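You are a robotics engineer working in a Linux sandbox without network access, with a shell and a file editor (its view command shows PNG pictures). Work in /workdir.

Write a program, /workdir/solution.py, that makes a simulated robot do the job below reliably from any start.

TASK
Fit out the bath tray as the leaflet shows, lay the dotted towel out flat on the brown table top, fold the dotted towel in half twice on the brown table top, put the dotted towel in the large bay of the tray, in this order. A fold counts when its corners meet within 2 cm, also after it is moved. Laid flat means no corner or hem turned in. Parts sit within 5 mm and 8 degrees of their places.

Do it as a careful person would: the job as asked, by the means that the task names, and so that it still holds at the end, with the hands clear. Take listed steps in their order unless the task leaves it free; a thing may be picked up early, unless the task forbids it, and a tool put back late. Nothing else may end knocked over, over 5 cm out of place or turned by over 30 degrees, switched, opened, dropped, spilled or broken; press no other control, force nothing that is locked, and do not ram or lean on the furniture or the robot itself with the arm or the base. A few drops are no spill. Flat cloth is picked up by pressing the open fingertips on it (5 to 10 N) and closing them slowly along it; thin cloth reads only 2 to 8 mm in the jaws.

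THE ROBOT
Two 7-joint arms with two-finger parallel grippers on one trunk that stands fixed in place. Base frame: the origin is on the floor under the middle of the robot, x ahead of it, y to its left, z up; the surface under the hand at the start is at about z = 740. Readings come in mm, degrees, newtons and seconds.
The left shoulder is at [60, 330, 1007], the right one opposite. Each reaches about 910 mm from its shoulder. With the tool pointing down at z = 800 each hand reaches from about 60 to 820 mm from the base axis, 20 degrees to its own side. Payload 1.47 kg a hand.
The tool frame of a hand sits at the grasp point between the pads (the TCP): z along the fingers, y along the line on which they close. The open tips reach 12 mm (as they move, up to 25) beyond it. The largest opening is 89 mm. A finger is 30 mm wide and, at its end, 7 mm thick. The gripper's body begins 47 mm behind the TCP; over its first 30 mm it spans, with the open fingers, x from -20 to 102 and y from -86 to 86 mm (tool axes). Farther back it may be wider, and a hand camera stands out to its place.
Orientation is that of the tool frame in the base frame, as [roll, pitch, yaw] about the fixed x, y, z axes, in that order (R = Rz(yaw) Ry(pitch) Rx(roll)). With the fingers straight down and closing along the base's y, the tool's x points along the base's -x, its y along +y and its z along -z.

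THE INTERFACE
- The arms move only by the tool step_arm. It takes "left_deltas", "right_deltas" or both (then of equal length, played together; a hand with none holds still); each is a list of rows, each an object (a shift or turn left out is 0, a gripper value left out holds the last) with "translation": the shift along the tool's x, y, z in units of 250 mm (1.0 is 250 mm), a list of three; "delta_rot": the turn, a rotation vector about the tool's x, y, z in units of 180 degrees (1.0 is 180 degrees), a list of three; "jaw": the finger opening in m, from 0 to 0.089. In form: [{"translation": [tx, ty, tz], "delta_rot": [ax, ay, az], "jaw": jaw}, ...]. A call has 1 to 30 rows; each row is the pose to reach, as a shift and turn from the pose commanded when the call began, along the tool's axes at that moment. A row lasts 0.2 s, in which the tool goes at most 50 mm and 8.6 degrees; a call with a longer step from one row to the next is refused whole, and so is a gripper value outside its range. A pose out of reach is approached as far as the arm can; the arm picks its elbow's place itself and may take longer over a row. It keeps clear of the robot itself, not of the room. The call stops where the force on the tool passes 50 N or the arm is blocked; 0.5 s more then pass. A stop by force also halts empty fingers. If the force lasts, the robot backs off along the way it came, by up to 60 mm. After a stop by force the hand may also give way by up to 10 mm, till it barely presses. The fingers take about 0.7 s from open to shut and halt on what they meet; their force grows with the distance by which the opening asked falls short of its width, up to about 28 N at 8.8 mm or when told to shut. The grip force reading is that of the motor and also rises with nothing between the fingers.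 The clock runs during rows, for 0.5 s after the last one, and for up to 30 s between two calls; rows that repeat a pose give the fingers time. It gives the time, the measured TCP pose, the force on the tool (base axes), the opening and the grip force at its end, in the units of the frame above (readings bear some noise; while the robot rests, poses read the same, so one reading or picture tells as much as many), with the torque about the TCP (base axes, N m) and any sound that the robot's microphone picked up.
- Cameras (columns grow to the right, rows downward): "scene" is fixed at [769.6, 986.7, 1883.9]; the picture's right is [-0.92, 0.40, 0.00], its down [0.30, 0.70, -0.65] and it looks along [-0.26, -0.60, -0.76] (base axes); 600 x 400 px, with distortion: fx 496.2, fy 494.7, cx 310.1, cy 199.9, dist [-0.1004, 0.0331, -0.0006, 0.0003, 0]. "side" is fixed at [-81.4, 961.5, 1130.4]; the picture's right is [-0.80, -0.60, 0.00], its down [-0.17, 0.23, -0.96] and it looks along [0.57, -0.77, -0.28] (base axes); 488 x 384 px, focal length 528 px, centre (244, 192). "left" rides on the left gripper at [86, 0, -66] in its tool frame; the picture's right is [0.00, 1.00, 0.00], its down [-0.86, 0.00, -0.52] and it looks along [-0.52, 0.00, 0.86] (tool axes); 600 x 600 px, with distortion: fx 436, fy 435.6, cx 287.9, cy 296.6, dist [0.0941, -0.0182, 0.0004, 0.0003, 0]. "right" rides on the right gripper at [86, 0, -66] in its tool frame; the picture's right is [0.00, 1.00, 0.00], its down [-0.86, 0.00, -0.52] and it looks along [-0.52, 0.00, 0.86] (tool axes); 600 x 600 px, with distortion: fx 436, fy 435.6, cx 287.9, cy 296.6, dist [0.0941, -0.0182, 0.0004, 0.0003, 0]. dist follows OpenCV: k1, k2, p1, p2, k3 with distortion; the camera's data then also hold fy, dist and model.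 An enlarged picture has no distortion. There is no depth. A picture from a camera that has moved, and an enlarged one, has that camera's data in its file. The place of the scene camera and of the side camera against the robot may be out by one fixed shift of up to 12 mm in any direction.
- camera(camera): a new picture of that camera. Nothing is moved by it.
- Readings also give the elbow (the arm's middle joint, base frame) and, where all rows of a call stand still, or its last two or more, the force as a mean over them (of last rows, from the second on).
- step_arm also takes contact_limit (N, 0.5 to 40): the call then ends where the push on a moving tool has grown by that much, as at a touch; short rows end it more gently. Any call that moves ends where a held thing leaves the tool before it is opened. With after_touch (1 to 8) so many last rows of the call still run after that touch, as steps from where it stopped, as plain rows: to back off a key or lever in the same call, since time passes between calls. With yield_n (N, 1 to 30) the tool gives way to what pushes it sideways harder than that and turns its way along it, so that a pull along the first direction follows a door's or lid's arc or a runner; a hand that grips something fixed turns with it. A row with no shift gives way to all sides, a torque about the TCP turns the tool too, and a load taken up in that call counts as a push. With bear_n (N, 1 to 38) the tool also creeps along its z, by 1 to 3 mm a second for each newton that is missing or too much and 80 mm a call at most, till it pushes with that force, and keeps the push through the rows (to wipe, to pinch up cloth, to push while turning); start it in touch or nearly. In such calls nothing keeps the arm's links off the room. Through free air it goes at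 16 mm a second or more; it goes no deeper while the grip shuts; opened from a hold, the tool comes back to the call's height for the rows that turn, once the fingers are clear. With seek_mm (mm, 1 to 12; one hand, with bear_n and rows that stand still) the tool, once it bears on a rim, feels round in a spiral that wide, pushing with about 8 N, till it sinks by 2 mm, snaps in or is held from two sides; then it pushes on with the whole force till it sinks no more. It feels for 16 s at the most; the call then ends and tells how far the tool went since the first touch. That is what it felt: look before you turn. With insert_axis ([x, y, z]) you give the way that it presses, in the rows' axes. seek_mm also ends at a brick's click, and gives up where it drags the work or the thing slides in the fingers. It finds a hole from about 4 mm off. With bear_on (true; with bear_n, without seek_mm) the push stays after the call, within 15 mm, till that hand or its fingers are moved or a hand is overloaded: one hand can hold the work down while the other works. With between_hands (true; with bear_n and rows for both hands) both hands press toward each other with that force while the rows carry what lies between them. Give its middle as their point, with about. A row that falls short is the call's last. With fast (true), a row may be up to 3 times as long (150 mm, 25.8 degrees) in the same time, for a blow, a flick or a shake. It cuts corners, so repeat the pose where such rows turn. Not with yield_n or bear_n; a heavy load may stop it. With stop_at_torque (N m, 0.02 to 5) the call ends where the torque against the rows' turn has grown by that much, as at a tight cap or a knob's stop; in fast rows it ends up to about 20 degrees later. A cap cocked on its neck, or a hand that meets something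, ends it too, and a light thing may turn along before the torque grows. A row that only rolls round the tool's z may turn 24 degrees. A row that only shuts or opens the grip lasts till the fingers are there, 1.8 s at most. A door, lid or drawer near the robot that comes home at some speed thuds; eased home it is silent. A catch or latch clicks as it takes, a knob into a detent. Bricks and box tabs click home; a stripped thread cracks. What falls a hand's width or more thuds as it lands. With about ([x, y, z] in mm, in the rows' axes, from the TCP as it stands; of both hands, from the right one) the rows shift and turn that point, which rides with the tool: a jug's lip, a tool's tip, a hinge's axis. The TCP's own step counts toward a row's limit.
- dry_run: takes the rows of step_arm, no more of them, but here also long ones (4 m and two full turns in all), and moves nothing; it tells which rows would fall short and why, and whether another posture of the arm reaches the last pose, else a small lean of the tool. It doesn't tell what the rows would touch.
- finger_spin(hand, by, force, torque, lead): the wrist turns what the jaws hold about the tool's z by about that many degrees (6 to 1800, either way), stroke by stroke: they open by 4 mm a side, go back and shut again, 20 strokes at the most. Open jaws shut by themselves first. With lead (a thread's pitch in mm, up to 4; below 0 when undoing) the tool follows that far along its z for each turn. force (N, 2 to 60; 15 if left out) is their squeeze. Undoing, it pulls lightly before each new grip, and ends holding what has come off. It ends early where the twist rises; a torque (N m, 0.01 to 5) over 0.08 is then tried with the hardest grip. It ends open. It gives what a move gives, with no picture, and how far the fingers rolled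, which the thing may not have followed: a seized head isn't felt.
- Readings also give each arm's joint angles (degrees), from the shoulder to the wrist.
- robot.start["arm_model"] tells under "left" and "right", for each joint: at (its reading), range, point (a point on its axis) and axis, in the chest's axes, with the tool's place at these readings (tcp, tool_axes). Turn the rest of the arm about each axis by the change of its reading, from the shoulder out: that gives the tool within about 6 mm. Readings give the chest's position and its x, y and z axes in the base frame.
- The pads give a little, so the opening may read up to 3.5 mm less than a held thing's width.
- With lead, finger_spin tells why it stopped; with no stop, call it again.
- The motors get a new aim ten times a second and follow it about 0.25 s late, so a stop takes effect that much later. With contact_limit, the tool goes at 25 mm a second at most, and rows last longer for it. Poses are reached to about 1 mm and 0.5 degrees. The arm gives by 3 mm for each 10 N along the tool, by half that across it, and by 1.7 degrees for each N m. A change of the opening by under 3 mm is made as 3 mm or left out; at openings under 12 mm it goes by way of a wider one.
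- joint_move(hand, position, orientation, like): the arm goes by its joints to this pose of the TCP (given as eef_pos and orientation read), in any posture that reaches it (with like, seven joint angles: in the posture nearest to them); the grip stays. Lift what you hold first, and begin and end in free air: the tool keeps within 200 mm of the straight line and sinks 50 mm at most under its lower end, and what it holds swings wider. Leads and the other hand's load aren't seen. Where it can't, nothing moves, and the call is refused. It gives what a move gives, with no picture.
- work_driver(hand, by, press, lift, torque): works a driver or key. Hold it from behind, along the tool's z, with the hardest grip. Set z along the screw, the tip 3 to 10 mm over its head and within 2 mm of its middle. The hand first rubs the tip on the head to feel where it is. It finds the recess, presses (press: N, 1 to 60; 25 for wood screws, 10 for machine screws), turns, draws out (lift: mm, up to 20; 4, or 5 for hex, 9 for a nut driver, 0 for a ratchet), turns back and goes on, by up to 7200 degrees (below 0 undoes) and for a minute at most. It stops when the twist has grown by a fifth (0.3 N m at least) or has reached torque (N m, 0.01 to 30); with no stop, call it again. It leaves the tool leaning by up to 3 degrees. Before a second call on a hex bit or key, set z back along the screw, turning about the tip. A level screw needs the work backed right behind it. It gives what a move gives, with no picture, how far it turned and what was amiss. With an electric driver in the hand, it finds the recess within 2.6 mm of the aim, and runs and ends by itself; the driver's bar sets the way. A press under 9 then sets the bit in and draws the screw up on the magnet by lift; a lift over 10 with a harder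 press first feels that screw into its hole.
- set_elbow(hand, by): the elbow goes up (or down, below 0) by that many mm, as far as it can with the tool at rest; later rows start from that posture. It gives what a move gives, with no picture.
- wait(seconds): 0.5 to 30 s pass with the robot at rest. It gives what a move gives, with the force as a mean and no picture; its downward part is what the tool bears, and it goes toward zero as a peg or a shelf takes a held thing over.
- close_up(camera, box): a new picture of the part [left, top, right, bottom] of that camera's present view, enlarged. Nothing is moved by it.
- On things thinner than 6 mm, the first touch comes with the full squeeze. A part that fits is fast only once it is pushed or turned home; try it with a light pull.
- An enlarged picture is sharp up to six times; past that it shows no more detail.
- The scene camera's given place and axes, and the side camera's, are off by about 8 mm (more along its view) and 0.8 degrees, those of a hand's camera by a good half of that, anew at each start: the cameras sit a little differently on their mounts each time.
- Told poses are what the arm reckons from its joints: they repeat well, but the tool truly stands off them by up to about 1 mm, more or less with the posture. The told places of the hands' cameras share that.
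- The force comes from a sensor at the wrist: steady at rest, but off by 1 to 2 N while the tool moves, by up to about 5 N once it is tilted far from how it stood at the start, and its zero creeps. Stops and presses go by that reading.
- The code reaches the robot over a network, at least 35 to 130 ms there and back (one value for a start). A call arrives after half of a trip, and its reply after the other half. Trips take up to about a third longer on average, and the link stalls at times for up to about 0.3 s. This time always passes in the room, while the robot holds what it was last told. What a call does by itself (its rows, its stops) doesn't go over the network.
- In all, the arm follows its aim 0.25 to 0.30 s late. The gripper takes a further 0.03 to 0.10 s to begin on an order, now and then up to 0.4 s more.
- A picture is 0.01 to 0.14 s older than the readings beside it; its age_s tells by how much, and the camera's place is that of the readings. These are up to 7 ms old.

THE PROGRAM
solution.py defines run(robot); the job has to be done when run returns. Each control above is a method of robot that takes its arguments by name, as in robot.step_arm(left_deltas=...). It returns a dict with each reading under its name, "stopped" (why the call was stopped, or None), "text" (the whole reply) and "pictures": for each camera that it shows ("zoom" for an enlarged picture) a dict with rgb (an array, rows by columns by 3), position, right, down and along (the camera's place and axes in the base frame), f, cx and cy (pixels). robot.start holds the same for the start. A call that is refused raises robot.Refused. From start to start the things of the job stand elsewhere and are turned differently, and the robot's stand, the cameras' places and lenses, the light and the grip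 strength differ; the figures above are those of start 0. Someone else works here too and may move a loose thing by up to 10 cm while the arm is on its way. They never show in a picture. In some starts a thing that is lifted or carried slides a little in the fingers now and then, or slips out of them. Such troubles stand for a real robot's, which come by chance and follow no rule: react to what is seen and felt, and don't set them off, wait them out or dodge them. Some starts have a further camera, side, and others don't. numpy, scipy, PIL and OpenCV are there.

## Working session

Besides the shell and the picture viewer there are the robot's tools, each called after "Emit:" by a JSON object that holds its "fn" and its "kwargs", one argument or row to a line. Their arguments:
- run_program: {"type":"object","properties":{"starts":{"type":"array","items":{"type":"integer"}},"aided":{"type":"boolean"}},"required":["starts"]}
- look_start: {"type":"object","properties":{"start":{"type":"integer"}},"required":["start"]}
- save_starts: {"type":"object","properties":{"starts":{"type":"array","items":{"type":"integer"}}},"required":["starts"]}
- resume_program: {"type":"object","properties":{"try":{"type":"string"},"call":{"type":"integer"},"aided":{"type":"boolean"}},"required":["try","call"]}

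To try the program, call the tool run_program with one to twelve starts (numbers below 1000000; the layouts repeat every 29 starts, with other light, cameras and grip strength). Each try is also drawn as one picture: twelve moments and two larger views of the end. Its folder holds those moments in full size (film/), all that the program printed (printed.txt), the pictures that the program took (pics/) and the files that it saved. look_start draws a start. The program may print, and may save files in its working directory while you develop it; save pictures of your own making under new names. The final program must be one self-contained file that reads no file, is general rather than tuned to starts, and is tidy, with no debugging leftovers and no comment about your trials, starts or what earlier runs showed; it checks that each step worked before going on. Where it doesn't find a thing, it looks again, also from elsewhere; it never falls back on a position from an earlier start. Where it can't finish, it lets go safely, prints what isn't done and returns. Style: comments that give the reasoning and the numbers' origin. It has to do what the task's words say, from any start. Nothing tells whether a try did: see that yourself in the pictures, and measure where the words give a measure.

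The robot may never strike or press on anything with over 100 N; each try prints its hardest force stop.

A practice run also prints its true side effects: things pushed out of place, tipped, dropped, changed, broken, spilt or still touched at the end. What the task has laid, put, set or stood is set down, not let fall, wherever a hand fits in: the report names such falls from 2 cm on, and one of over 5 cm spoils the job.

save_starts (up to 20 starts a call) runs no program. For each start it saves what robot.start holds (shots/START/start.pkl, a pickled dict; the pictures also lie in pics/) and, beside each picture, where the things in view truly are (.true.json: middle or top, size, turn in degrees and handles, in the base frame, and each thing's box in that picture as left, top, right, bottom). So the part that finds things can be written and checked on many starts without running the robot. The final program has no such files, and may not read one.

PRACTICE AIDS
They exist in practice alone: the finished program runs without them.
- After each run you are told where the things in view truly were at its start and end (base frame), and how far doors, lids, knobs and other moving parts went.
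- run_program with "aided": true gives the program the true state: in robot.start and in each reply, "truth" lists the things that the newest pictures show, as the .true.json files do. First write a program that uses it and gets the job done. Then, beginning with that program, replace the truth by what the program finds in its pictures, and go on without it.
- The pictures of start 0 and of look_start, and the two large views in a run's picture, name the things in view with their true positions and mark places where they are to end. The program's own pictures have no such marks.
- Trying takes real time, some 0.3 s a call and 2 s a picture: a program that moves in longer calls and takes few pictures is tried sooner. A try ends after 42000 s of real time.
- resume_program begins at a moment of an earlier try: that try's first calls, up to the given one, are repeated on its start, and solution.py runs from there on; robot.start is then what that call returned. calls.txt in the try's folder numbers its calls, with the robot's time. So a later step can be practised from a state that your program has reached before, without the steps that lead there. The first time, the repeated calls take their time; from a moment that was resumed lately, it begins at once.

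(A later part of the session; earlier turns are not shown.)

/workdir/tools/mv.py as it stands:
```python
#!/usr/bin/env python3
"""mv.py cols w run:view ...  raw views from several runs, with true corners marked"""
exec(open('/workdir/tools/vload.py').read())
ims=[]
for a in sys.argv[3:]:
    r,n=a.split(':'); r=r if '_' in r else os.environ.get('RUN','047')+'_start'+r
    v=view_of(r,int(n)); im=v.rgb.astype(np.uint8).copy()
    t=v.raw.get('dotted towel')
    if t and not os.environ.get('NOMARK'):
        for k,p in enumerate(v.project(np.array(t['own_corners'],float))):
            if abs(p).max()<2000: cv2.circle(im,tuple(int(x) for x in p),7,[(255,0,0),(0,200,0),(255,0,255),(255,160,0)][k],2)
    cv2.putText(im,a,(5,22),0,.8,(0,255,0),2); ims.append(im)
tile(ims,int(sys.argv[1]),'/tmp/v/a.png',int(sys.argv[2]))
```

```bash
cd /workdir && cat src/f_parts.py
```

```text
# ---------------------------------------------------------------------------------------------
# Fitting out the tray
# ---------------------------------------------------------------------------------------------

# The leaflet's steps in its order: the part, what it goes into, where its middle then is in
# that thing's axes, and how deep it goes in.
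LEAFLET_STEPS = ((STAND, TRAY, (47.1, 108, 10), 36),
                 (GREEN, STAND, (-HOLE_PITCH, 0, 20), 50),
                 (PLAIN, STAND, (0, 0, 20), 50),
                 (ORANGE, STAND, (HOLE_PITCH, 0, 20), 50),
                 (DISH, TRAY, (-78.4, 108, 10), 36),
                 (SOAP, DISH, (0, 0, 30), 8))

# How far below a part's top the fingertips go. It leaves some 22 mm of pad for a part that
# slides; the price is that the part sinks the last 2 to 10 mm into its seat by itself.
GRIP_DEPTH = {STAND: 23, DISH: 23, SOAP: 21, GREEN: 48, PLAIN: 48, ORANGE: 48}
HELD = (1, 1, 4, 0.3, 1.5, 0.5)         # how far a part may be from where the jaws took it


def carried(hand, grasp, part, goal):
    """The pose at which a part, taken with this grasp, stands at the goal."""
    spin = goal.axes @ part.axes.T
    place = goal.centre + spin @ (grasp[:3] - part.centre)
    return in_range(hand, pose_from(place, spin @ tool_axes(grasp), 0))


def settled(axes):
    """These axes, levelled so that the side that is lowest lies flat."""
    top = max([*axes.T, *-axes.T], key=lambda axis: axis[2])
    return Rotation.align_vectors([UP], [top])[0].as_matrix() @ axes


def width_in_jaws(part, pose):
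    return part.shape.size[abs(tool_axes(pose)[:, 1] @ part.axes).argmax()]


def backed_off(pose, distance):
    return shifted(pose, -distance * tool_axes(pose)[:, 2])


def hover_over(grasp):
    """Above the grasp, with the open fingertips higher than any part."""
    pose = backed_off(grasp, 45)
    return lifted_to(pose, max(pose[2], TABLE + 135))


class Fitter:
    """Puts the six parts into the tray.

    Only the right hand reaches the tray and mostly only the left one the parts, so the left
    hand sets each part down where the right one can take it.
    """

    def __init__(self, cell):
        self.cell = cell
        self.doubted = set()    # the parts that were once looked at anew for being unsure
        self.fitted = {TRAY}

    # Planning ----------------------------------------------------------------------------------

    def awkwardness(self, hand, pose, part, points):
        """A cost for having the open hand round a part at this pose; infinite if it cannot be."""
        if not (reachable(hand, pose) and reachable(hand, shifted(hover_over(pose), 50 * UP))):
            return np.inf
        opening = width_in_jaws(part, pose) + 8
        gap = min(clearance(pose, opening, points), clearance(hover_over(pose), OPEN, points),
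                  clearance(pose, opening, self.cell.leaflet, floor=False) - 10)
        on_cloth = clearance(pose, opening, self.cell.heap) < 3
        return np.inf if gap < 2 else (3 * max(17 - gap, 0) + 25 * on_cloth
                                       + 0.08 * abs(wrist_roll(hand, pose)))

    def grasps(self, hand, part, may_lean):
        """Costs and poses for taking an upright part, cheapest first."""
        shape = part.shape
        points = self.cell.obstacles(shape)
        spins = np.arange(0, 360, 90 if shape is SOAP and may_lean else shape.period or 15)
        pitches = range(-48, 49, 12) if may_lean else [0]
        rolls = range(-40, 41, 8) if may_lean and shape.period else [0]
        offsets = (0, 24, -24) if shape is STAND else [0]
        skews = (0, 20, -20) if may_lean and shape is SOAP else [0]     # the jaws turn it square
        found = []
        for spin, pitch, roll, offset, skew in grid(spins, pitches, rolls, offsets, skews):
            axes = part.axes @ turn(UP * (spin + skew)) @ turn([roll, 0, 0])
            axes = axes @ tool_axes([0, 0, 0, 0, pitch, 0])
            pad = part.world([offset, 0, shape.size[2] / 2 - GRIP_DEPTH[shape] + 6])
            if shape in (STAND, DISH) and may_lean:
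                pad[2] -= 8         # room to spare on the table, for the higher of two tilted pads
            pose = in_range(hand, pose_from(pad, axes, 0))
            width = width_in_jaws(part, pose)
            pose = backed_off(pose, tip_length(width) - 6)
            lowest = hand_parts(pose, width)[0][:, 2].min() - part.skin[:, 2].min()
            pose[2] += max(3 - lowest, 0)
            cost = self.awkwardness(hand, pose, part, points)
            if cost < np.inf and lowest > -6:
                cost += np.abs([pitch, roll, offset, skew]) @ [1, 2, 0.5, 3] + width - shape.size[1]
                found.append((cost, pose))
        return sorted(found, key=lambda pair: pair[0])[:12]

    def cheapest(self, hand, grasps, part, goals, points):
        """The best pair of a grasp and one of these goals, or None."""
        best = (np.inf, None)
        for (cost, grasp), goal in itertools.product(grasps, goals):
            if cost < best[0]:
                cost += self.awkwardness(hand, carried(hand, grasp, part, goal), goal, points)
                best = min(best, (cost, (grasp, goal)), key=lambda pair: pair[0])
        return best[1]

    def plan_fitting(self, part, seat, base):
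        goals = [seat.moved(0, UP * spin) for spin in range(0, 360, part.shape.period or 15)]
        points = self.cell.obstacles(part.shape, base, TRAY)
        return self.cheapest('right', self.grasps('right', part, False)[:4], part, goals, points)

    def free_places(self, shape, rest, *hands):
        """Ways to put a part on bare table within reach of these hands, roomiest first."""
        cell = self.cell
        points = np.vstack([cell.obstacles(shape), cell.heap])
        tree = cKDTree(points[:, :2])
        spots = grid(np.arange(max(cell.table_edge + 45, 300), 720, 15), np.arange(-240, 600, 15))
        for hand in hands:
            spots = spots[norm(spots - shoulder(hand)[:2]) < 670]
        room = np.minimum(tree.query(spots)[0], spots[:, 0] - cell.table_edge + 10)
        merit = np.minimum(room, 115) - 0.04 * norm(spots - cell.things[TRAY].centre[:2])
        for spot in spots[np.argsort(-merit)[:60]]:
            for yaw in sorted(range(-150, 181, 30), key=abs):
                place = Thing.on_table(shape, spot, turn(UP * yaw) @ rest)
                outline = place.skin[:, :2]
                if tree.query(outline)[0].min() > 14 and outline[:, 0].min() > cell.table_edge + 15:
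                    yield place

    def plan_hand_over(self, part, seat, base):
        points = self.cell.obstacles(part.shape)
        for hand in SIDE:
            grasps = self.grasps(hand, part, True)
            for place in self.free_places(part.shape, UPRIGHT, hand, 'right') if grasps else ():
                plan = self.cheapest(hand, grasps, part, [place], points)
                if plan and self.plan_fitting(place, seat, base):
                    return hand, *plan
        raise Trouble(f'no hand can take the {part.shape.name} where it stands')

    def tippings(self, part, pitches=(45, 55, 35)):
        """Hands and grasps that give a fallen part a quarter turn, and how it then rests.

        It is turned about the line of the jaws, so where that cannot right it at once, it is
        first stood on end. The fingers come aslant, between its present top and the next one;
        from more nearly above they can only take it elsewhere.
        """
        shape = part.shape
        points = self.cell.obstacles(shape)
        rests = [settled(turn(quarter * axis) @ part.axes) for quarter in (90, -90)
                 for axis, size in zip(part.axes.T, shape.size) if abs(axis[2]) < 0.5 and size < 70]
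        rests = ([rest for rest in rests if rest[2, 2] > 0.9]
                 or [rest for rest in rests if abs(rest[2, 0]) > 0.9])
        inset = np.maximum(shape.size / 2 - GRIP_DEPTH[shape] + 10, 0)
        for spin, pitch, rest, hand in itertools.product((0, 180), pitches, rests, SIDE):
            next_top, tipped = part.axes @ rest[2], pitch > 30
            pad = part.world((part.axes[2] + tipped * rest[2]) * inset)
            pose = in_range(hand, [*pad, angle_of(next_top) + spin, *-pitch * next_top[:2]])
            pose = backed_off(pose, tip_length(width_in_jaws(part, pose)) - 2)
            after = Thing.on_table(shape, part.centre, rest if tipped else settled(part.axes))
            if (self.awkwardness(hand, pose, part, points) < np.inf
                    and clearance(carried(hand, pose, part, after), OPEN, SHOULDERS) > 2):
                yield hand, pose, after.axes

    def plan_tipping(self, part):
        points = np.vstack([self.cell.obstacles(part.shape), self.cell.heap])
        for hand, grasp, rest in [*self.tippings(part), *self.tippings(part, (0, 25, -25, -45))]:
            for place in self.free_places(part.shape, rest, hand):
                if (self.cheapest(hand, [(0, grasp)], part, [place], points)
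                        and (place.is_upright or any(self.tippings(place)))):
                    return hand, grasp, place
        raise Trouble(f'no hand can stand the {part.shape.name} up where it lies')

    # Handling ----------------------------------------------------------------------------------

    def forget(self, shape, why):
        self.cell.lost[shape] = self.cell.things.pop(shape).centre
        return Trouble(why)

    def pick(self, hand, part, grasp):
        """Look once more from just above, then take the part and lift it."""
        cell, shape = self.cell, part.shape
        cell.park(OTHER[hand])
        cell.travel(hand, hover_over(grasp), OPEN)
        if not cell.recheck(cell.look(hand), shape):
            raise self.forget(shape, f'the {shape.name} is no longer where it was')
        seen = cell.things[shape]
        if norm(seen.skin - part.skin).max() > 12:
            raise Trouble(f'the {shape.name} has moved')
        grasp, width = carried(hand, grasp, part, seen), width_in_jaws(part, grasp)
        points = np.vstack([cell.obstacles(shape), cell.heap])
        spare = next((gap for gap in (30, 22, 14) if clearance(grasp, width + gap, points) > 3), 9)
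        cell.grip(min(width + spare, OPEN), hand)
        cell.move({hand: backed_off(grasp, GRIP_DEPTH[shape] + 18)})
        if cell.glide({hand: grasp}, step=5, contact_limit=8):
            raise self.forget(shape, f'the fingers met something on their way to the {shape.name}')
        # So close up a part may go unrecognised. The jaws tell if a bottle is gone, but not if
        # a long part has been shifted along them.
        if not cell.recheck(cell.look(hand), shape) and shape.period and shape not in self.doubted:
            self.doubted.add(shape)
            raise Trouble(f'the {shape.name} does not show between the fingers')
        if norm(cell.things[shape].centre - seen.centre) > 8:
            raise Trouble(f'the {shape.name} has moved between the fingers')
        cell.things[shape] = seen
        cell.grip(0, hand)
        if not -5 < cell.opening(hand) - width < 9:
            raise self.forget(shape, f'the jaws did not close on the {shape.name}')
        self.note_grip(hand, cell.things.pop(shape))
        cell.move({hand: shifted(cell.pose(hand), 22 * UP)})

    def note_grip(self, hand, part):
        """The jaws centre a part between them, and square a flat-sided one to themselves."""
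        axes = self.cell.axes(hand)
        if part.period:
            across = part.axes[:, abs(axes[:, 1] @ part.axes).argmax()]
            part = part.moved(0, UP * wrap(angle_of(axes[:, 1]) - angle_of(across), 180))
        centre = (part.centre - self.cell.place(hand)) @ axes
        if abs(axes[2, 1]) < 0.05:
            centre[1] = 0
        self.cell.loads[hand] = Thing(part.shape, centre, axes.T @ part.axes)

    def lower(self, hand, put, step):
        """Lower the load toward `put` till it bears; gives how far above `put` it stopped.

        A stop acts a good row late, and each millimetre too far presses with 3 N.
        """
        heights = np.arange(0, self.cell.place(hand)[2] - put[2] - step / 2, step)[::-1]
        path = [shifted(put, height * UP) for height in heights]
        self.cell.play({hand: path}, [None] * len(path), contact_limit=5)
        return self.cell.place(hand)[2] - put[2]

    def let_go(self, hand, part):
        """Open a little, rise along the fingers, and note where the part should now be."""
        cell = self.cell
        if cell.opening(hand) < 8:
            raise Trouble(f'the {part.shape.name} slipped out')
        cell.grip(min(cell.opening(hand) + 16, OPEN), hand)
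        del cell.loads[hand]
        cell.things[part.shape] = part
        pose = cell.pose(hand)
        cell.move({hand: [backed_off(pose, 45), hover_over(pose)]}, step=25)

    def set_down(self, hand, place):
        cell = self.cell
        put = carried(hand, cell.pose(hand), cell.load_at(hand, cell.pose(hand)), place)
        cell.travel(hand, shifted(put, 32 * UP))        # it may have slid by 25 in the jaws
        self.lower(hand, shifted(put, -2 * UP), 2.5)
        self.let_go(hand, place)

    def sight_seat(self, seat, base):
        """Measure the seat and the held part in one picture, so that the camera's error cancels.

        The picture is taken from over the large bay, as the part would hide its seat. Only the
        stand can be measured in the jaws: the other parts are glossy and mirror the tray.
        """
        cell = self.cell
        holder = cell.things[base]
        put = carried('right', cell.pose('right'), cell.load_at('right', cell.pose('right')), seat)
        aside = cell.things[TRAY].axes @ [-10, -65, seat.sunk + 30]
        cell.travel('right', off_the_stops('right', shifted(put, aside)))
        view, part = cell.look('right'), cell.load_at('right', cell.pose('right'))
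        if part.shape is STAND:
            slid = best_of(confirm(view, part.moved(-slide * UP), 2, freedom=HELD)
                           for slide in (0, 4, 8, 12, 16))
            part = slid if is_sure(slid, 1.5) else part
        seen = confirm(view, holder, 3, cell.covers(base), STILL, 0.1)
        if not is_sure(seen):
            why = f'the {base.name} is no longer where it was'
            if base is TRAY or self.fitted & {step[0] for step in LEAFLET_STEPS if step[1] is base}:
                raise Trouble(why)
            self.fitted.remove(base)        # its own step comes up again
            raise self.forget(base, why)
        # A poor match is only half believed.
        sighted = seat.riding(holder, seen)
        return part, sighted.moved((seat.centre - sighted.centre) / 2 * (not is_sure(seen, 1.25)))

    def insert(self, seat, base):
        """Put the right hand's part into its seat, which leaves under 1 mm of play a side."""
        cell = self.cell
        part, seat = self.sight_seat(seat, base)
        put = carried('right', cell.pose('right'), part, seat)
        mouth = put[2] + seat.sunk
        tips_clear = cell.things[base].skin[:, 2].max() + tip_length(cell.opening('right')) + 1
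        put = lifted_to(put, max(put[2] - 1, tips_clear))
        cell.move({'right': lifted_to(put, mouth + 26)})
        # A part that has slid in the jaws reaches the bottom early, but not as early as the rim.
        way_in = mouth - put[2]
        deep_enough = max(min(12, way_in - 2), way_in - 12)
        if self.lower('right', put, 2.5) > deep_enough:
            cell.call('step_arm', right_deltas=[{}] * 3, bear_n=4, seek_mm=4)
            # One side may have sunk in while the other still rests on the rim.
            tolerated = 6 if base is TRAY else max(deep_enough, 12)
            if self.lower('right', put, 2.5) > tolerated:
                raise Trouble(f'the {part.shape.name} does not go in')
        self.let_go('right', seat)

    # The steps ---------------------------------------------------------------------------------

    def seat(self, shape, base, place, depth):
        holder = self.cell.things[base]
        return Thing(shape, holder.world(place), holder.axes, depth)

    def is_seated(self, step):
        """Judge from slanting views, in which a part that sits high or askew seems shifted."""
        cell, (shape, base) = self.cell, step[:2]
        for heading in (165, 115):
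            view = cell.view_tray(heading)
            seat = cell.things[shape] = self.seat(*step)
            part = confirm(view, seat, 10, cell.covers(shape), least=0.4)
            # What it sits in has some play of its own, and may have been nudged.
            holder = confirm(view, cell.things[base], 8, cell.covers(base), least=0.2)
            seats = [seat] + [seat.riding(cell.things[base], holder)] * bool(is_sure(holder))
            if part.score > 0.58 and any(norm(part.centre - each.centre) < 4.5 for each in seats):
                return True
        cell.lost[shape] = cell.things.pop(shape).centre
        return False

    def advance(self, step):
        """Do the next thing for this step's part; tells if it is now in its seat."""
        cell, (shape, base) = self.cell, step[:2]
        if shape not in cell.things:
            # It may have slipped out of the jaws right into its seat.
            away = norm(cell.lost.get(shape, 0) - self.seat(*step).centre)
            if away < 99 and self.is_seated(step):
                return True
            cell.find(shape)
        part, seat = cell.things[shape], self.seat(*step)
        plan = part.is_upright and self.plan_fitting(part, seat, base)
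        if plan:
            self.pick('right', part, plan[0])
            self.insert(plan[1], base)
            return self.is_seated(step)
        hand, grasp, spot = (self.plan_hand_over(part, seat, base) if part.is_upright
                             else self.plan_tipping(part))
        self.pick(hand, part, grasp)
        self.set_down(hand, spot)
        return False

    def put_aside(self, hand):
        """Set the hand's load down on the side that is now lowest."""
        pose = self.cell.pose(hand)
        part = self.cell.load_at(hand, pose)
        points = self.cell.obstacles()
        for place in self.free_places(part.shape, settled(part.axes), hand):
            if self.cheapest(hand, [(0, pose)], part, [place], points):
                return self.set_down(hand, place)
        raise Trouble(f'there is no room to set the {part.shape.name} down')

    def recover(self):
        """Empty the hands and lift them clear."""
        cell = self.cell
        for hand in SIDE:
            if hand in cell.loads:
                cell.grip(0, hand)
                if cell.opening(hand) > 8:
                    if cell.place(hand)[2] < TABLE + 130:       # it may still be in its seat
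                        cell.move({hand: shifted(cell.pose(hand), 60 * UP)}, step=20)
                    self.put_aside(hand)
                else:
                    cell.lost[cell.loads.pop(hand).shape] = cell.place(hand)
            if cell.place(hand)[2] < TABLE + 130:
                cell.grip(min(cell.opening(hand) + 14, OPEN), hand)
                cell.glide({hand: hover_over(cell.pose(hand))})

    def fit_out(self):
        """Follow the leaflet's steps; gives the parts that could not be fitted."""
        tries, troubled = dict.fromkeys(PARTS, 12), False
        while steps := [step for step in LEAFLET_STEPS if step[0] not in self.fitted
                        and step[1] in self.fitted and tries[step[0]]]:
            shape = steps[0][0]
            tries[shape] -= 1
            try:
                if troubled:
                    self.recover()
                    self.cell.view_tray()
                troubled = False
                if self.advance(steps[0]):
                    self.fitted.add(shape)
            except TROUBLES as trouble:
                print(f'Trying again: {trouble}.')
                troubled = True
        with contextlib.suppress(*TROUBLES):
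            self.recover()
        return [shape for shape in PARTS if shape not in self.fitted]
```

```bash
cd /workdir && sed -n 150,408p src/e_cell.py
```

```text
        if norm(place - self.place(hand)) > 20:
            roll = np.clip(wrist_roll(hand, self.pose(hand)), -120, 120)
            heading = angle_of(place - shoulder(hand)) + SIDE[hand] * (180 + roll)
            self.travel(hand, np.array([*place, heading, 0, 0]), OPEN)
            if abs(self.readings[hand + '_joint angles'][2]) > 25:      # the upper arm is twisted
                with contextlib.suppress(Trouble):
                    self.by_joints(hand, self.pose(hand))

    # Looking -----------------------------------------------------------------------------------

    def look(self, hand):
        camera = self.cameras[hand]
        picture = self.call('camera', camera=hand)['pictures'][hand]
        view = View(picture, camera, self.place(hand), self.axes(hand), self.opening(hand))
        if camera.table_tones is None:
            # The upper half of the first view is mostly table, and what lies on it is paler.
            pixels = tones(blur(view.rgb[:300], 2)).reshape(-1, 3)
            camera.table_tones = np.median(pixels[pixels[:, 2] < np.quantile(pixels[:, 2], 0.7)], 0)
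        return view

    def look_from(self, hand, eye, lean):
        self.travel(hand, camera_pose(hand, eye, 180, (lean, 0)), OPEN)
        return self.look(hand)

    def scan(self, hand, lookouts):
        self.park(OTHER[hand])
        return [self.look_from(hand, *lookout) for lookout in lookouts[hand]]

    def look_at(self, hand, point, distance, heading, slant=31):
        """View a point from about this heading, `slant` degrees off the vertical."""
        points = np.vstack([self.obstacles(), self.heap, *self.hand_parts(OTHER[hand])])
        changes = grid(np.arange(-180, 180, 15), (0, -15, 15, -30), (0, 60, 120))
        for spin, tip, farther in sorted(changes, key=lambda change: abs(change) @ [1, 2, 0.5]):
            ahead = toward(heading + spin)
            way = toward(slant + tip)
            eye = point - (distance + farther) * np.array([*ahead * way[1], -way[0]])
            pose = camera_pose(hand, eye, heading + spin, ahead * (slant + tip - 31))
            if (reachable(hand, pose) and clearance(pose, OPEN, points) > 20
                    and not arms_meet({hand: pose, OTHER[hand]: self.pose(OTHER[hand])}, 90)):
                self.travel(hand, pose, OPEN)
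                return self.look(hand)
        raise Trouble(f'the {hand} hand cannot get a view of {np.round(point)}')

    def covers(self, shape):
        """What may hide part of this shape from a camera above, or be taken for it."""
        known = self.things.get(shape)
        top = known.skin[:, 2].max() if known else TABLE
        others = [thing.skin for thing in self.things.values() if thing.shape not in (shape, TRAY)]
        others += [self.things[TRAY].world(wall) for wall in TRAY_WALLS]
        loads = [self.load_at(hand, self.pose(hand)).skin for hand in self.loads]
        pictured = [] if known else [self.leaflet]
        return [skin for skin in others if skin[:, 2].max() > top + 3] + loads + pictured

    def recheck(self, view, shape):
        """Update a thing from this view, as it may have been moved; tells if it was found.

        The tray's many parallel edges also match a little way off, so its place is kept while
        it still fits there.
        """
        known, covers = self.things[shape], self.covers(shape)
        if shape is TRAY:
            thing = confirm(view, known, 2, covers, STILL, 0.3)
            if is_sure(thing, 1.3):
                return True
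        else:
            thing = confirm(view, known, 15, covers)
        if not is_sure(thing, 1.6):
            guess, step = known, 2.5 if shape is TRAY else 1.3
            for radius in (130, 40):
                guess = search(view, guess, radius, min(known.period / 2, 45), step, covers)
            guess = confirm(view, guess, 8, covers)
            thing = best_of([thing, guess]) if is_sure(guess) else thing
        if not is_sure(thing, 0.4 if norm(thing.centre - known.centre) < 4 else 1):
            return False
        for part in list(self.things.values()):
            if shape is TRAY and part.sunk:
                self.things[part.shape] = part.riding(known, thing)
        self.things[shape] = thing
        return True

    def view_tray(self, heading=165):
        """A fresh picture of the narrow bays from end to end, which also updates the tray."""
        self.park('left')
        for distance in (290, 420):
            view = self.look_at('right', self.things[TRAY].world([10, 75, 35]), distance, heading)
            if self.recheck(view, TRAY):
                return view
        raise Trouble('the tray is no longer where it was')

    def matches(self, views, shape, rests):
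        """Likely places of a missing part anywhere on the table, the best first."""
        guesses = [Thing.on_table(shape, (self.table_edge + 330, 100), rest) for rest in rests]
        found = [seek(view, guess, np.array([330, 680]), self.covers(shape))
                 for view, guess in itertools.product(views, guesses)]
        return sorted((each for each in found if is_sure(each, 0.7)), key=lambda each: -each.score)

    def examine(self, shape, place):
        """Look for a missing part near this place; tells if it was found.

        One picture fits several ways of resting, but only the true one fits from all sides.
        """
        hand = 'left' if place[1] > 0 else 'right'
        self.park(OTHER[hand])
        views = self.circle_over(hand, at_height(place, TABLE + 20), 310)
        covers = self.covers(shape)
        in_tray = (abs(self.things[TRAY].local(place)) < TRAY.size / 2)[:2].all()
        on_towel = norm((self.heap - place)[:, :2]).min(initial=99) < 30
        lifts = (0, 6, 14, 24) if on_towel else (0, 6) if in_tray else [0]
        found = []
        for view, rest, lift in itertools.product(views[::2], shape.rests, lifts):
            thing = seek(view, Thing.on_table(shape, place, rest).moved(lift * UP), 120, covers)
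            if is_sure(thing, 0.6):
                thing.score = np.mean([confirm(each, thing, 2, covers, STILL).score
                                       for each in views])
                found.append(thing)
        if is_sure(best_of(found), 0.9):
            self.things[shape] = best_of(found)
        return shape in self.things

    def find(self, shape):
        """Look for a missing part where it last was, then all over the table."""
        def places():
            if shape in self.lost:
                yield self.lost.pop(shape)
            for lookouts in (LOOKOUTS, MORE_LOOKOUTS):
                views = self.scan('right', lookouts) + self.scan('left', lookouts)
                found = self.matches(views, shape, shape.rests)
                for _ in range(3):
                    yield from (each.centre for each in found[:1])
                    found = [each for each in found if norm(each.centre - found[0].centre) > 90]

        for place in places():
            with contextlib.suppress(Trouble):
                if self.examine(shape, place):
                    return
        raise Trouble(f'the {shape.name} was not found')

    def calibrate(self, views, shapes):
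        """Find how the camera truly sits on the hand: things stay put while the hand turns.

        Each view is first matched by itself, and at several heights: at a wrong scale, the two
        edges of a wall get mixed up.
        """
        sightings = []
        for view, shape in itertools.product(views, shapes):
            known, covers = self.things[shape], self.covers(shape)
            if Sighting(view, known, 1).share_in_sight > 0.45:
                thing = best_of(confirm(view, known.moved(rise * UP), 35, covers, FLOATING, 0.45)
                                for rise in ((-14, -7, 0, 7, 14) if shape is TRAY else [0]))
                if is_sure(thing):
                    sightings.append(Sighting(view, thing, 1.2, covers))

        def fitted(chosen):
            camera, things = views[0].camera, {shape: self.things[shape] for shape in shapes}
            camera.mount = np.zeros(6)
            for slack in (10, 2, 0.7, 0.7):
                things = dict(zip(shapes, adjust(chosen, things.values(), RESTING, camera, slack)))
                pairs = [(each.view, things[each.thing.shape]) for each in sightings]
                if slack < 1:
                    chosen = [Sighting(*pair, 1.2, self.covers(pair[1].shape)) for pair in pairs]
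            return sum(search(*pair, 1, 0).score for pair in pairs), camera.mount, things

        # Among few matches a wrong one leads the fit astray, so each is also left out in turn.
        fits = [fitted([each for each in sightings if each is not left_out])
                for left_out in [None, *sightings * (2 < len(sightings) < 7)] if sightings]
        if fits:
            _, views[0].camera.mount, things = max(fits, key=lambda fit: fit[0])
            self.things.update(things)

    def circle_over(self, hand, point, distance):
        """Views of one point from headings that lie far apart."""
        bearing = angle_of(point - shoulder(hand))
        return [self.look_at(hand, point, distance, bearing + SIDE[hand] * (180 + roll))
                for roll in (-140, -70, 10)]

    def straighten(self):
        """Go up to the first lookouts by the joints: elbows up, and the last joints mid-range."""
        self.glide({hand: lifted_to(self.pose(hand), 1100) for hand in SIDE}, opening=OPEN)
        for hand in sorted(SIDE, key=lambda hand: SIDE[hand] * self.place(hand)[1]):
            eye, lean = LOOKOUTS[hand][0]
            self.by_joints(hand, camera_pose(hand, eye, 180, (lean, 0)))

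    def survey(self):
        """Find the tray, the table's edge, the leaflet and the parts, and calibrate the cameras."""
        self.straighten()
        views = {hand: [self.look_from(hand, *lookout) for lookout in LOOKOUTS[hand]]
                 for hand in ('right', 'left')}
        self.find_tray(views['right'])
        tray = self.things[TRAY]
        every = views['left'] + views['right']
        self.note_room(every)
        for shape in PARTS:
            part = best_of(self.matches(views['left'], shape, [UPRIGHT]))
            if is_sure(part):
                self.things[shape] = part

        parts = [shape for shape in PARTS if shape in self.things]
        if parts:
            handy = min((self.things[shape].centre for shape in parts),
                        key=lambda centre: norm(centre[:2] - (480, 330)))
            self.calibrate(views['left'] + self.circle_over('left', handy, 290), parts)
        self.park('left')
        close = self.circle_over('right', tray.world([0, 80, 21]), 215)
        self.calibrate(views['right'] + close, [TRAY])
        if len(self.heap):      # the lookouts have the towel only at the edges of their pictures
            with contextlib.suppress(Trouble):
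                point = at_height(self.heap.mean(0) - [100, 0, 0], TABLE)
                every.append(self.look_at('right', point, 500, 180, 10))
        self.note_room(every)
        for shape in PARTS:
            if shape not in self.things:
                with contextlib.suppress(Trouble):
                    self.find(shape)

    def note_room(self, views):
        """The room's walls may stand just behind the 690 deep table and close right of the tray."""
        tray = self.things[TRAY]
        self.table_edge = find_table_edge(views, tray)
        back, side, heights = self.table_edge + 700, tray.centre[1] - 370, range(740, 1400, 40)
        self.walls = np.vstack([grid([back], np.arange(side, 800, 40), heights),
                                grid(np.arange(100, back, 40), [side], heights)])
        self.find_leaflet(views)
        self.note_heap(views)

    def find_tray(self, views):
        more = (self.look_from('right', *lookout) for lookout in MORE_LOOKOUTS['right'])
        for view in itertools.chain(views, more):
            tray = search(view, Thing.on_table(TRAY, view.eye, UPRIGHT), 240, 180, 3)
            self.things[TRAY] = confirm(view, tray, 12)
            if is_sure(confirm(view, tray, 12, freedom=FLOATING)):
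                return
        raise Trouble('the tray was not found')

    def find_leaflet(self, views):
        """Its edge scores about 2, but half of that while the cameras still disagree by 20 mm."""
        low, high = np.array([self.table_edge, -600]), np.array([self.table_edge + 690, 600])
        more = ([self.look_from(hand, *lookout) for lookout in MORE_LOOKOUTS[hand]]
                for hand in SIDE)
        for extra, least in zip(itertools.chain([[]], more), (1.2, 1.2, 0.6)):
            views += extra
            leaflet = find_leaflet(views, low, high, [self.things[TRAY].skin], least)
            if leaflet is not None:
                self.leaflet = leaflet
                return
        raise Trouble('the leaflet was not found')

    def note_heap(self, views):
        """Mark where the crumpled towel lies: it rises to some 70 mm in its middle."""
        votes = 0
        for view in views:
            plan = Plan(view, (self.table_edge, -600), (1000, 600), TABLE + 15, 1.5, [self.leaflet])
            votes = votes + plan.seen * (dotted_ground(plan) - 0.45)
        count, labels, stats, _ = cv2.connectedComponentsWithStats((votes > 0).astype(np.uint8))
        if count > 1:
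            towel = labels == 1 + stats[1:, cv2.CC_STAT_AREA].argmax()
            towel = cv2.morphologyEx(towel.astype(np.uint8), cv2.MORPH_CLOSE, disc(14))
            depth = cv2.distanceTransform(cv2.dilate(towel, disc(3)), cv2.DIST_L2, 3)[::7, ::7]
            heights = TABLE + np.minimum(10 + 1.5 * plan.step * depth, 70)
            self.heap = at_height(plan.xy[::7, ::7], heights)[depth > 0]
```

```bash
cd /workdir && grep -n "confirm view[0-9]* <tray\|> insert\|seek:\|lowered to\|Trying" runs/060_start472/log.txt | head -40 | cut -c1-200; grep -n "def confirm" -A32 src/c_vision.py; grep -n "^STILL\|^RESTING" src/*.py
```

```text
17:[15 20s 33r]   confirm view0 <tray [575.4,-291.1,761.8] y-0.6 t1.3 s0.69> shift [-0.5,1.8,0.8] true[575.0,-300.0,761.0] y0.0 t0
18:[15 20s 47r]   confirm view1 <tray [573.5,-290.7,765.7] y-0.4 t1.2 s1.27> shift [0.9,0.4,4.7] true[575.0,-300.0,761.0] y0.0 t0
64:[28 69s 182r]   confirm view0 <tray [572.6,-297.8,745.9] y-0.3 t1.3 s0.65> shift [-1.0,-6.9,-1.1] true[575.0,-300.0,761.0] y0.0 t0
65:[28 69s 185r]   confirm view0 <tray [574.3,-295.7,755.8] y-0.4 t0.4 s0.69> shift [0.8,-4.9,1.8] true[575.0,-300.0,761.0] y0.0 t0
66:[28 69s 187r]   confirm view0 <tray [575.5,-291.0,761.7] y-0.6 t1.4 s0.69> shift [1.9,-0.2,0.7] true[575.0,-300.0,761.0] y0.0 t0
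67:[28 69s 190r]   confirm view0 <tray [576.5,-292.9,768.3] y-0.4 t0.1 s0.82> shift [3.0,-2.0,0.3] true[575.0,-300.0,761.0] y0.0 t0
68:[28 69s 193r]   confirm view0 <tray [576.5,-292.9,768.4] y-0.4 t0.2 s0.83> shift [3.0,-2.0,-6.6] true[575.0,-300.0,761.0] y0.0 t0
69:[28 69s 196r]   confirm view1 <tray [573.0,-297.2,751.8] y-0.4 t0.7 s1.17> shift [-0.5,-6.3,4.8] true[575.0,-300.0,761.0] y0.0 t0
70:[28 69s 199r]   confirm view1 <tray [573.2,-297.7,754.4] y-0.3 t0.7 s1.20> shift [-0.3,-6.8,0.4] true[575.0,-300.0,761.0] y0.0 t0
71:[28 69s 202r]   confirm view1 <tray [573.4,-290.8,765.8] y-0.4 t1.2 s1.27> shift [-0.1,0.1,4.8] true[575.0,-300.0,761.0] y0.0 t0
72:[28 69s 204r]   confirm view1 <tray [573.7,-291.2,768.3] y-0.4 t0.5 s1.30> shift [0.1,-0.3,0.3] true[575.0,-300.0,761.0] y0.0 t0
73:[28 69s 207r]   confirm view1 <tray [573.6,-291.2,768.4] y-0.4 t0.5 s1.30> shift [0.1,-0.3,-6.6] true[575.0,-300.0,761.0] y0.0 t0
74:[28 69s 214r]   confirm view9 <tray [589.7,-305.1,750.0] y-0.5 t0.2 s0.84> shift [16.2,-14.2,3.0] true[575.0,-300.0,761.0] y0.0 t0
75:[28 69s 219r]   confirm view9 <tray [587.8,-304.9,752.2] y-0.3 t0.2 s0.84> shift [14.2,-14.0,-1.8] true[575.0,-300.0,761.0] y0.0 t0
76:[28 69s 226r]   confirm view9 <tray [576.3,-307.0,760.7] y-0.4 t0.2 s0.81> shift [2.8,-16.2,-0.3] true[575.0,-300.0,761.0] y0.0 t0
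77:[28 69s 232r]   confirm view9 <tray [568.0,-304.6,767.3] y-0.4 t0.2 s1.12> shift [-5.6,-13.7,-0.7] true[575.0,-300.0,761.0] y0.0 t0
78:[28 69s 238r]   confirm view9 <tray [553.5,-304.5,781.1] y-0.4 t0.9 s0.87> shift [-20.0,-13.6,6.1] true[575.0,-300.0,761.0] y0.0 t0
79:[28 69s 244r]   confirm view10 <tray [578.8,-300.8,748.6] y-0.3 t0.5 s0.71> shift [5.3,-10.0,1.6] true[575.0,-300.0,761.0] y0.0 t0
80:[28 69s 250r]   confirm view10 <tray [576.2,-299.3,753.6] y-0.5 t0.3 s0.59> shift [2.7,-8.5,-0.4] true[575.0,-300.0,761.0] y0.0 t0
81:[28 69s 255r]   confirm view10 <tray [571.5,-299.0,760.9] y-0.6 t0.2 s0.68> shift [-2.0,-8.1,-0.1] true[575.0,-300.0,761.0] y0.0 t0
82:[28 69s 261r]   confirm view10 <tray [567.9,-295.2,767.0] y-0.4 t0.2 s1.11> shift [-5.6,-4.3,-1.0] true[575.0,-300.0,761.0] y0.0 t0
83:[28 69s 267r]   confirm view10 <tray [572.1,-282.1,774.8] y0.6 t0.2 s0.73> shift [-1.4,8.7,-0.2] true[575.0,-300.0,761.0] y0.0 t0
84:[28 69s 272r]   confirm view11 <tray [548.2,-294.2,743.4] y-0.3 t0.5 s0.78> shift [-25.3,-3.4,-3.6] true[575.0,-300.0,761.0] y0.0 t0
85:[28 69s 276r]   confirm view11 <tray [556.5,-287.7,749.8] y-0.3 t0.4 s0.72> shift [-17.1,3.2,-4.2] true[575.0,-300.0,761.0] y0.0 t0
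86:[28 69s 279r]   confirm view11 <tray [578.2,-292.8,767.0] y-0.4 t0.1 s1.13> shift [4.7,-1.9,6.0] true[575.0,-300.0,761.0] y0.0 t0
87:[28 69s 283r]   confirm view11 <tray [578.4,-292.8,767.0] y-0.4 t0.2 s1.13> shift [4.9,-1.9,-1.0] true[575.0,-300.0,761.0] y0.0 t0
88:[28 69s 287r]   confirm view11 <tray [591.0,-295.6,776.0] y-0.3 t0.6 s0.87> shift [17.5,-4.7,1.0] true[575.0,-300.0,761.0] y0.0 t0
108:[36 110s 336r] Trying again: the fingers met something on their way to the bottle stand.
115:[41 117s 343r]   confirm view14 <tray [575.2,-299.9,761.0] y0.0 t0.0 s1.25> shift [-0.1,0.0,-0.0] true[575.0,-300.0,761.0] y0.0 t0
163:[59 163s 403r]   lowered to 8.2
181:[71 186s 421r] > insert <bottle stand [622.5,-192.0,771.0] y-0.0 t0.0 s-1.00> tray
190:[73 188s 427r]   confirm view22 <tray [575.6,-299.7,761.0] y-0.0 t0.0 s1.22> shift [0.2,0.3,0.0] true[575.0,-300.0,761.0] y0.0 t0
196:[75 194s 433r]   lowered to 29.3
199:[76 214s 456r]   seek: ow: [257.0, -295.1, 1227.2] right joints allow a turn about the tool's z of: [190.0, -220.0] the right tool went since the first touch: [-0.4, 1.7, -0.1] chest position: [-0
200:[76 214s 456r]   lowered to -0.6
206:[80 219s 461r]   confirm view23 <tray [573.1,-301.6,761.0] y-1.7 t0.0 s1.28> shift [-2.3,-1.7,-0.0] true[573.0,-296.0,761.0] y-2.0 t0
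222:[88 231s 475r] > insert <green bottle [574.1,-191.9,791.0] y-30.0 t0.0 s-1.00> bottle stand
231:[92 242s 489r]   lowered to -0.3
237:[96 246s 493r]   confirm view27 <tray [573.0,-301.4,761.0] y-1.7 t0.0 s1.28> shift [-2.4,-1.5,-0.0] true[573.0,-296.0,761.0] y-2.0 t0
259:[107 268s 518r]   lowered to 2.0
src/c_vision.py:216:RESTING = (30, 30, 1e-3, 1e-3, 1e-3, 10)    # how far x, y, z and the three turns may be out
src/c_vision.py:217:STILL = (1, 1, 1e-3, 1e-3, 1e-3, 0.5)       # for what is known well and partly hidden
```

```bash
cd /workdir && NOMARK=1 RUN=060 python3 tools/mv.py 4 420 465:73 465:75 465:76 465:77 464:73 464:75 464:76 464:77; for d in runs/05[5-9]_* runs/060_*; do awk -v d=$(basename $d) '/> stow/{s=1} /> inspect|> unfold/{s=0} s&&/> take$/{print d, prev} {if ($0 ~ /  \. step/) {match($0,/ w[0-9.]+/); prev=substr($0,RSTART,RLENGTH)}} /DONE/{print d, $4,$5,$6,$7,$8,$9,$10}' $d/log.txt; done | awk '{if($1!=p){printf "\n%s:",$1;p=$1}; $1=""; printf "%s |",$0}' | cut -c1-200
```

```text
055_start322: w3.3 | DONE hems False gap 40.5 xy 40.1 |
055_start323: w4.9 | DONE hems True gap 21.0 xy 15.0 |
055_start324: w5.3 | DONE hems False gap 13.2 xy 11.7 |
055_start325: w3.6 | NOTDONE hems True gap 215.1 xy 214.6 |
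055_start326: w7.5 | DONE hems False gap 15.7 xy 14.9 |
055_start327: w4.4 | DONE hems True gap 10.4 xy 4.5 |
055_start330: w7.9 | NOTDONE hems False gap 133.0 xy 130.5 | w4.3 | DONE hems False gap 10.7 xy 9.5 |
055_start334: w3.9 | DONE hems False gap 27.9 xy 27.9 |
055_start335: w3.2 | NOTDONE hems True gap 309.5 xy 285.3 | w5.2 | DONE hems True gap 19.7 xy 19.7 |
057_start353: w5.2 | DONE hems False gap 14.9 xy 14.4 |
057_start369: w5.2 | DONE hems False gap 18.5 xy 10.8 |
057_start370: w5.6 | DONE hems False gap 15.7 xy 15.6 |
057_start375: w4.8 | DONE hems False gap 18.5 xy 14.1 |
057_start377: w4.1 | DONE hems False gap 20.4 xy 18.4 |
057_start384: w4.6 | DONE hems False gap 11.0 xy 10.6 |
057_start391: w4.8 | DONE hems False gap 19.9 xy 14.2 |
058_start407: w9.2 | w4.8 | DONE hems True gap 38.0 xy 36.6 |
058_start418: w4.8 | DONE hems False gap 15.9 xy 9.8 |
058_start419: w4.0 | DONE hems False gap 27.7 xy 27.7 |
058_start423: w4.8 | DONE hems False gap 16.9 xy 15.1 |
058_start424: w3.9 | DONE hems False gap 19.0 xy 17.2 |
058_start430: w3.6 | DONE hems False gap 16.6 xy 15.0 |
058_start432: w4.8 | DONE hems False gap 11.1 xy 10.6 |
058_start434: w4.8 | DONE hems False gap 18.0 xy 13.5 |
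059_start435: w4.0 | DONE hems False gap 18.2 xy 17.2 |
059_start436: w4.0 | DONE hems False gap 12.4 xy 10.8 |
059_start438: w4.4 | DONE hems False gap 20.3 xy 10.0 |
059_start440: w4.9 | DONE hems False gap 18.6 xy 14.2 |
059_start441: w4.8 | DONE hems False gap 10.7 xy 9.5 |
059_start443: w11.2 | w4.0 | DONE hems True gap 22.2 xy 21.4 |
059_start445: w4.8 | DONE hems False gap 16.3 xy 12.5 |
059_start448: w10.4 | w4.9 | DONE hems True gap 30.5 xy 28.4 |
059_start451: w4.0 | DONE hems False gap 17.2 xy 16.2 |
060_start464: w10.0 | w6.4 | NOTDONE hems True gap 32.9 xy 32.8 | w5.2 | DONE hems False gap 14.6 xy 10.6 |
060_start465: w9.2 | w4.8 | DONE hems True gap 101.1 xy 101.0 | w4.8 | DONE hems False gap 19.3 xy 18.9 |
060_start467: w4.3 | DONE hems False gap 13.5 xy 6.7 | w4.8 | DONE hems False gap 18.1 xy 10.8 |
060_start468: w4.8 | DONE hems False gap 22.1 xy 17.1 | w4.8 | DONE hems False gap 15.2 xy 15.2 |
060_start469: w4.8 | DONE hems False gap 16.7 xy 13.0 |
060_start470: w4.8 | DONE hems False gap 13.0 xy 9.8 |
060_start471: w4.7 | DONE hems False gap 18.7 xy 14.3 |
060_start473: w4.9 | DONE hems False gap 21.6 xy 10.3 | w4.3 | DONE hems False gap 15.3 xy 15.2 |
060_start474: w4.8 | DONE hems False gap 21.5 xy 12.2 |
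060_start475: w4.8 | DONE hems False gap 20.2 xy 9.8 |awk: fatal: cannot open file `runs/056_start328/log.txt' for reading: No such file or directory
```

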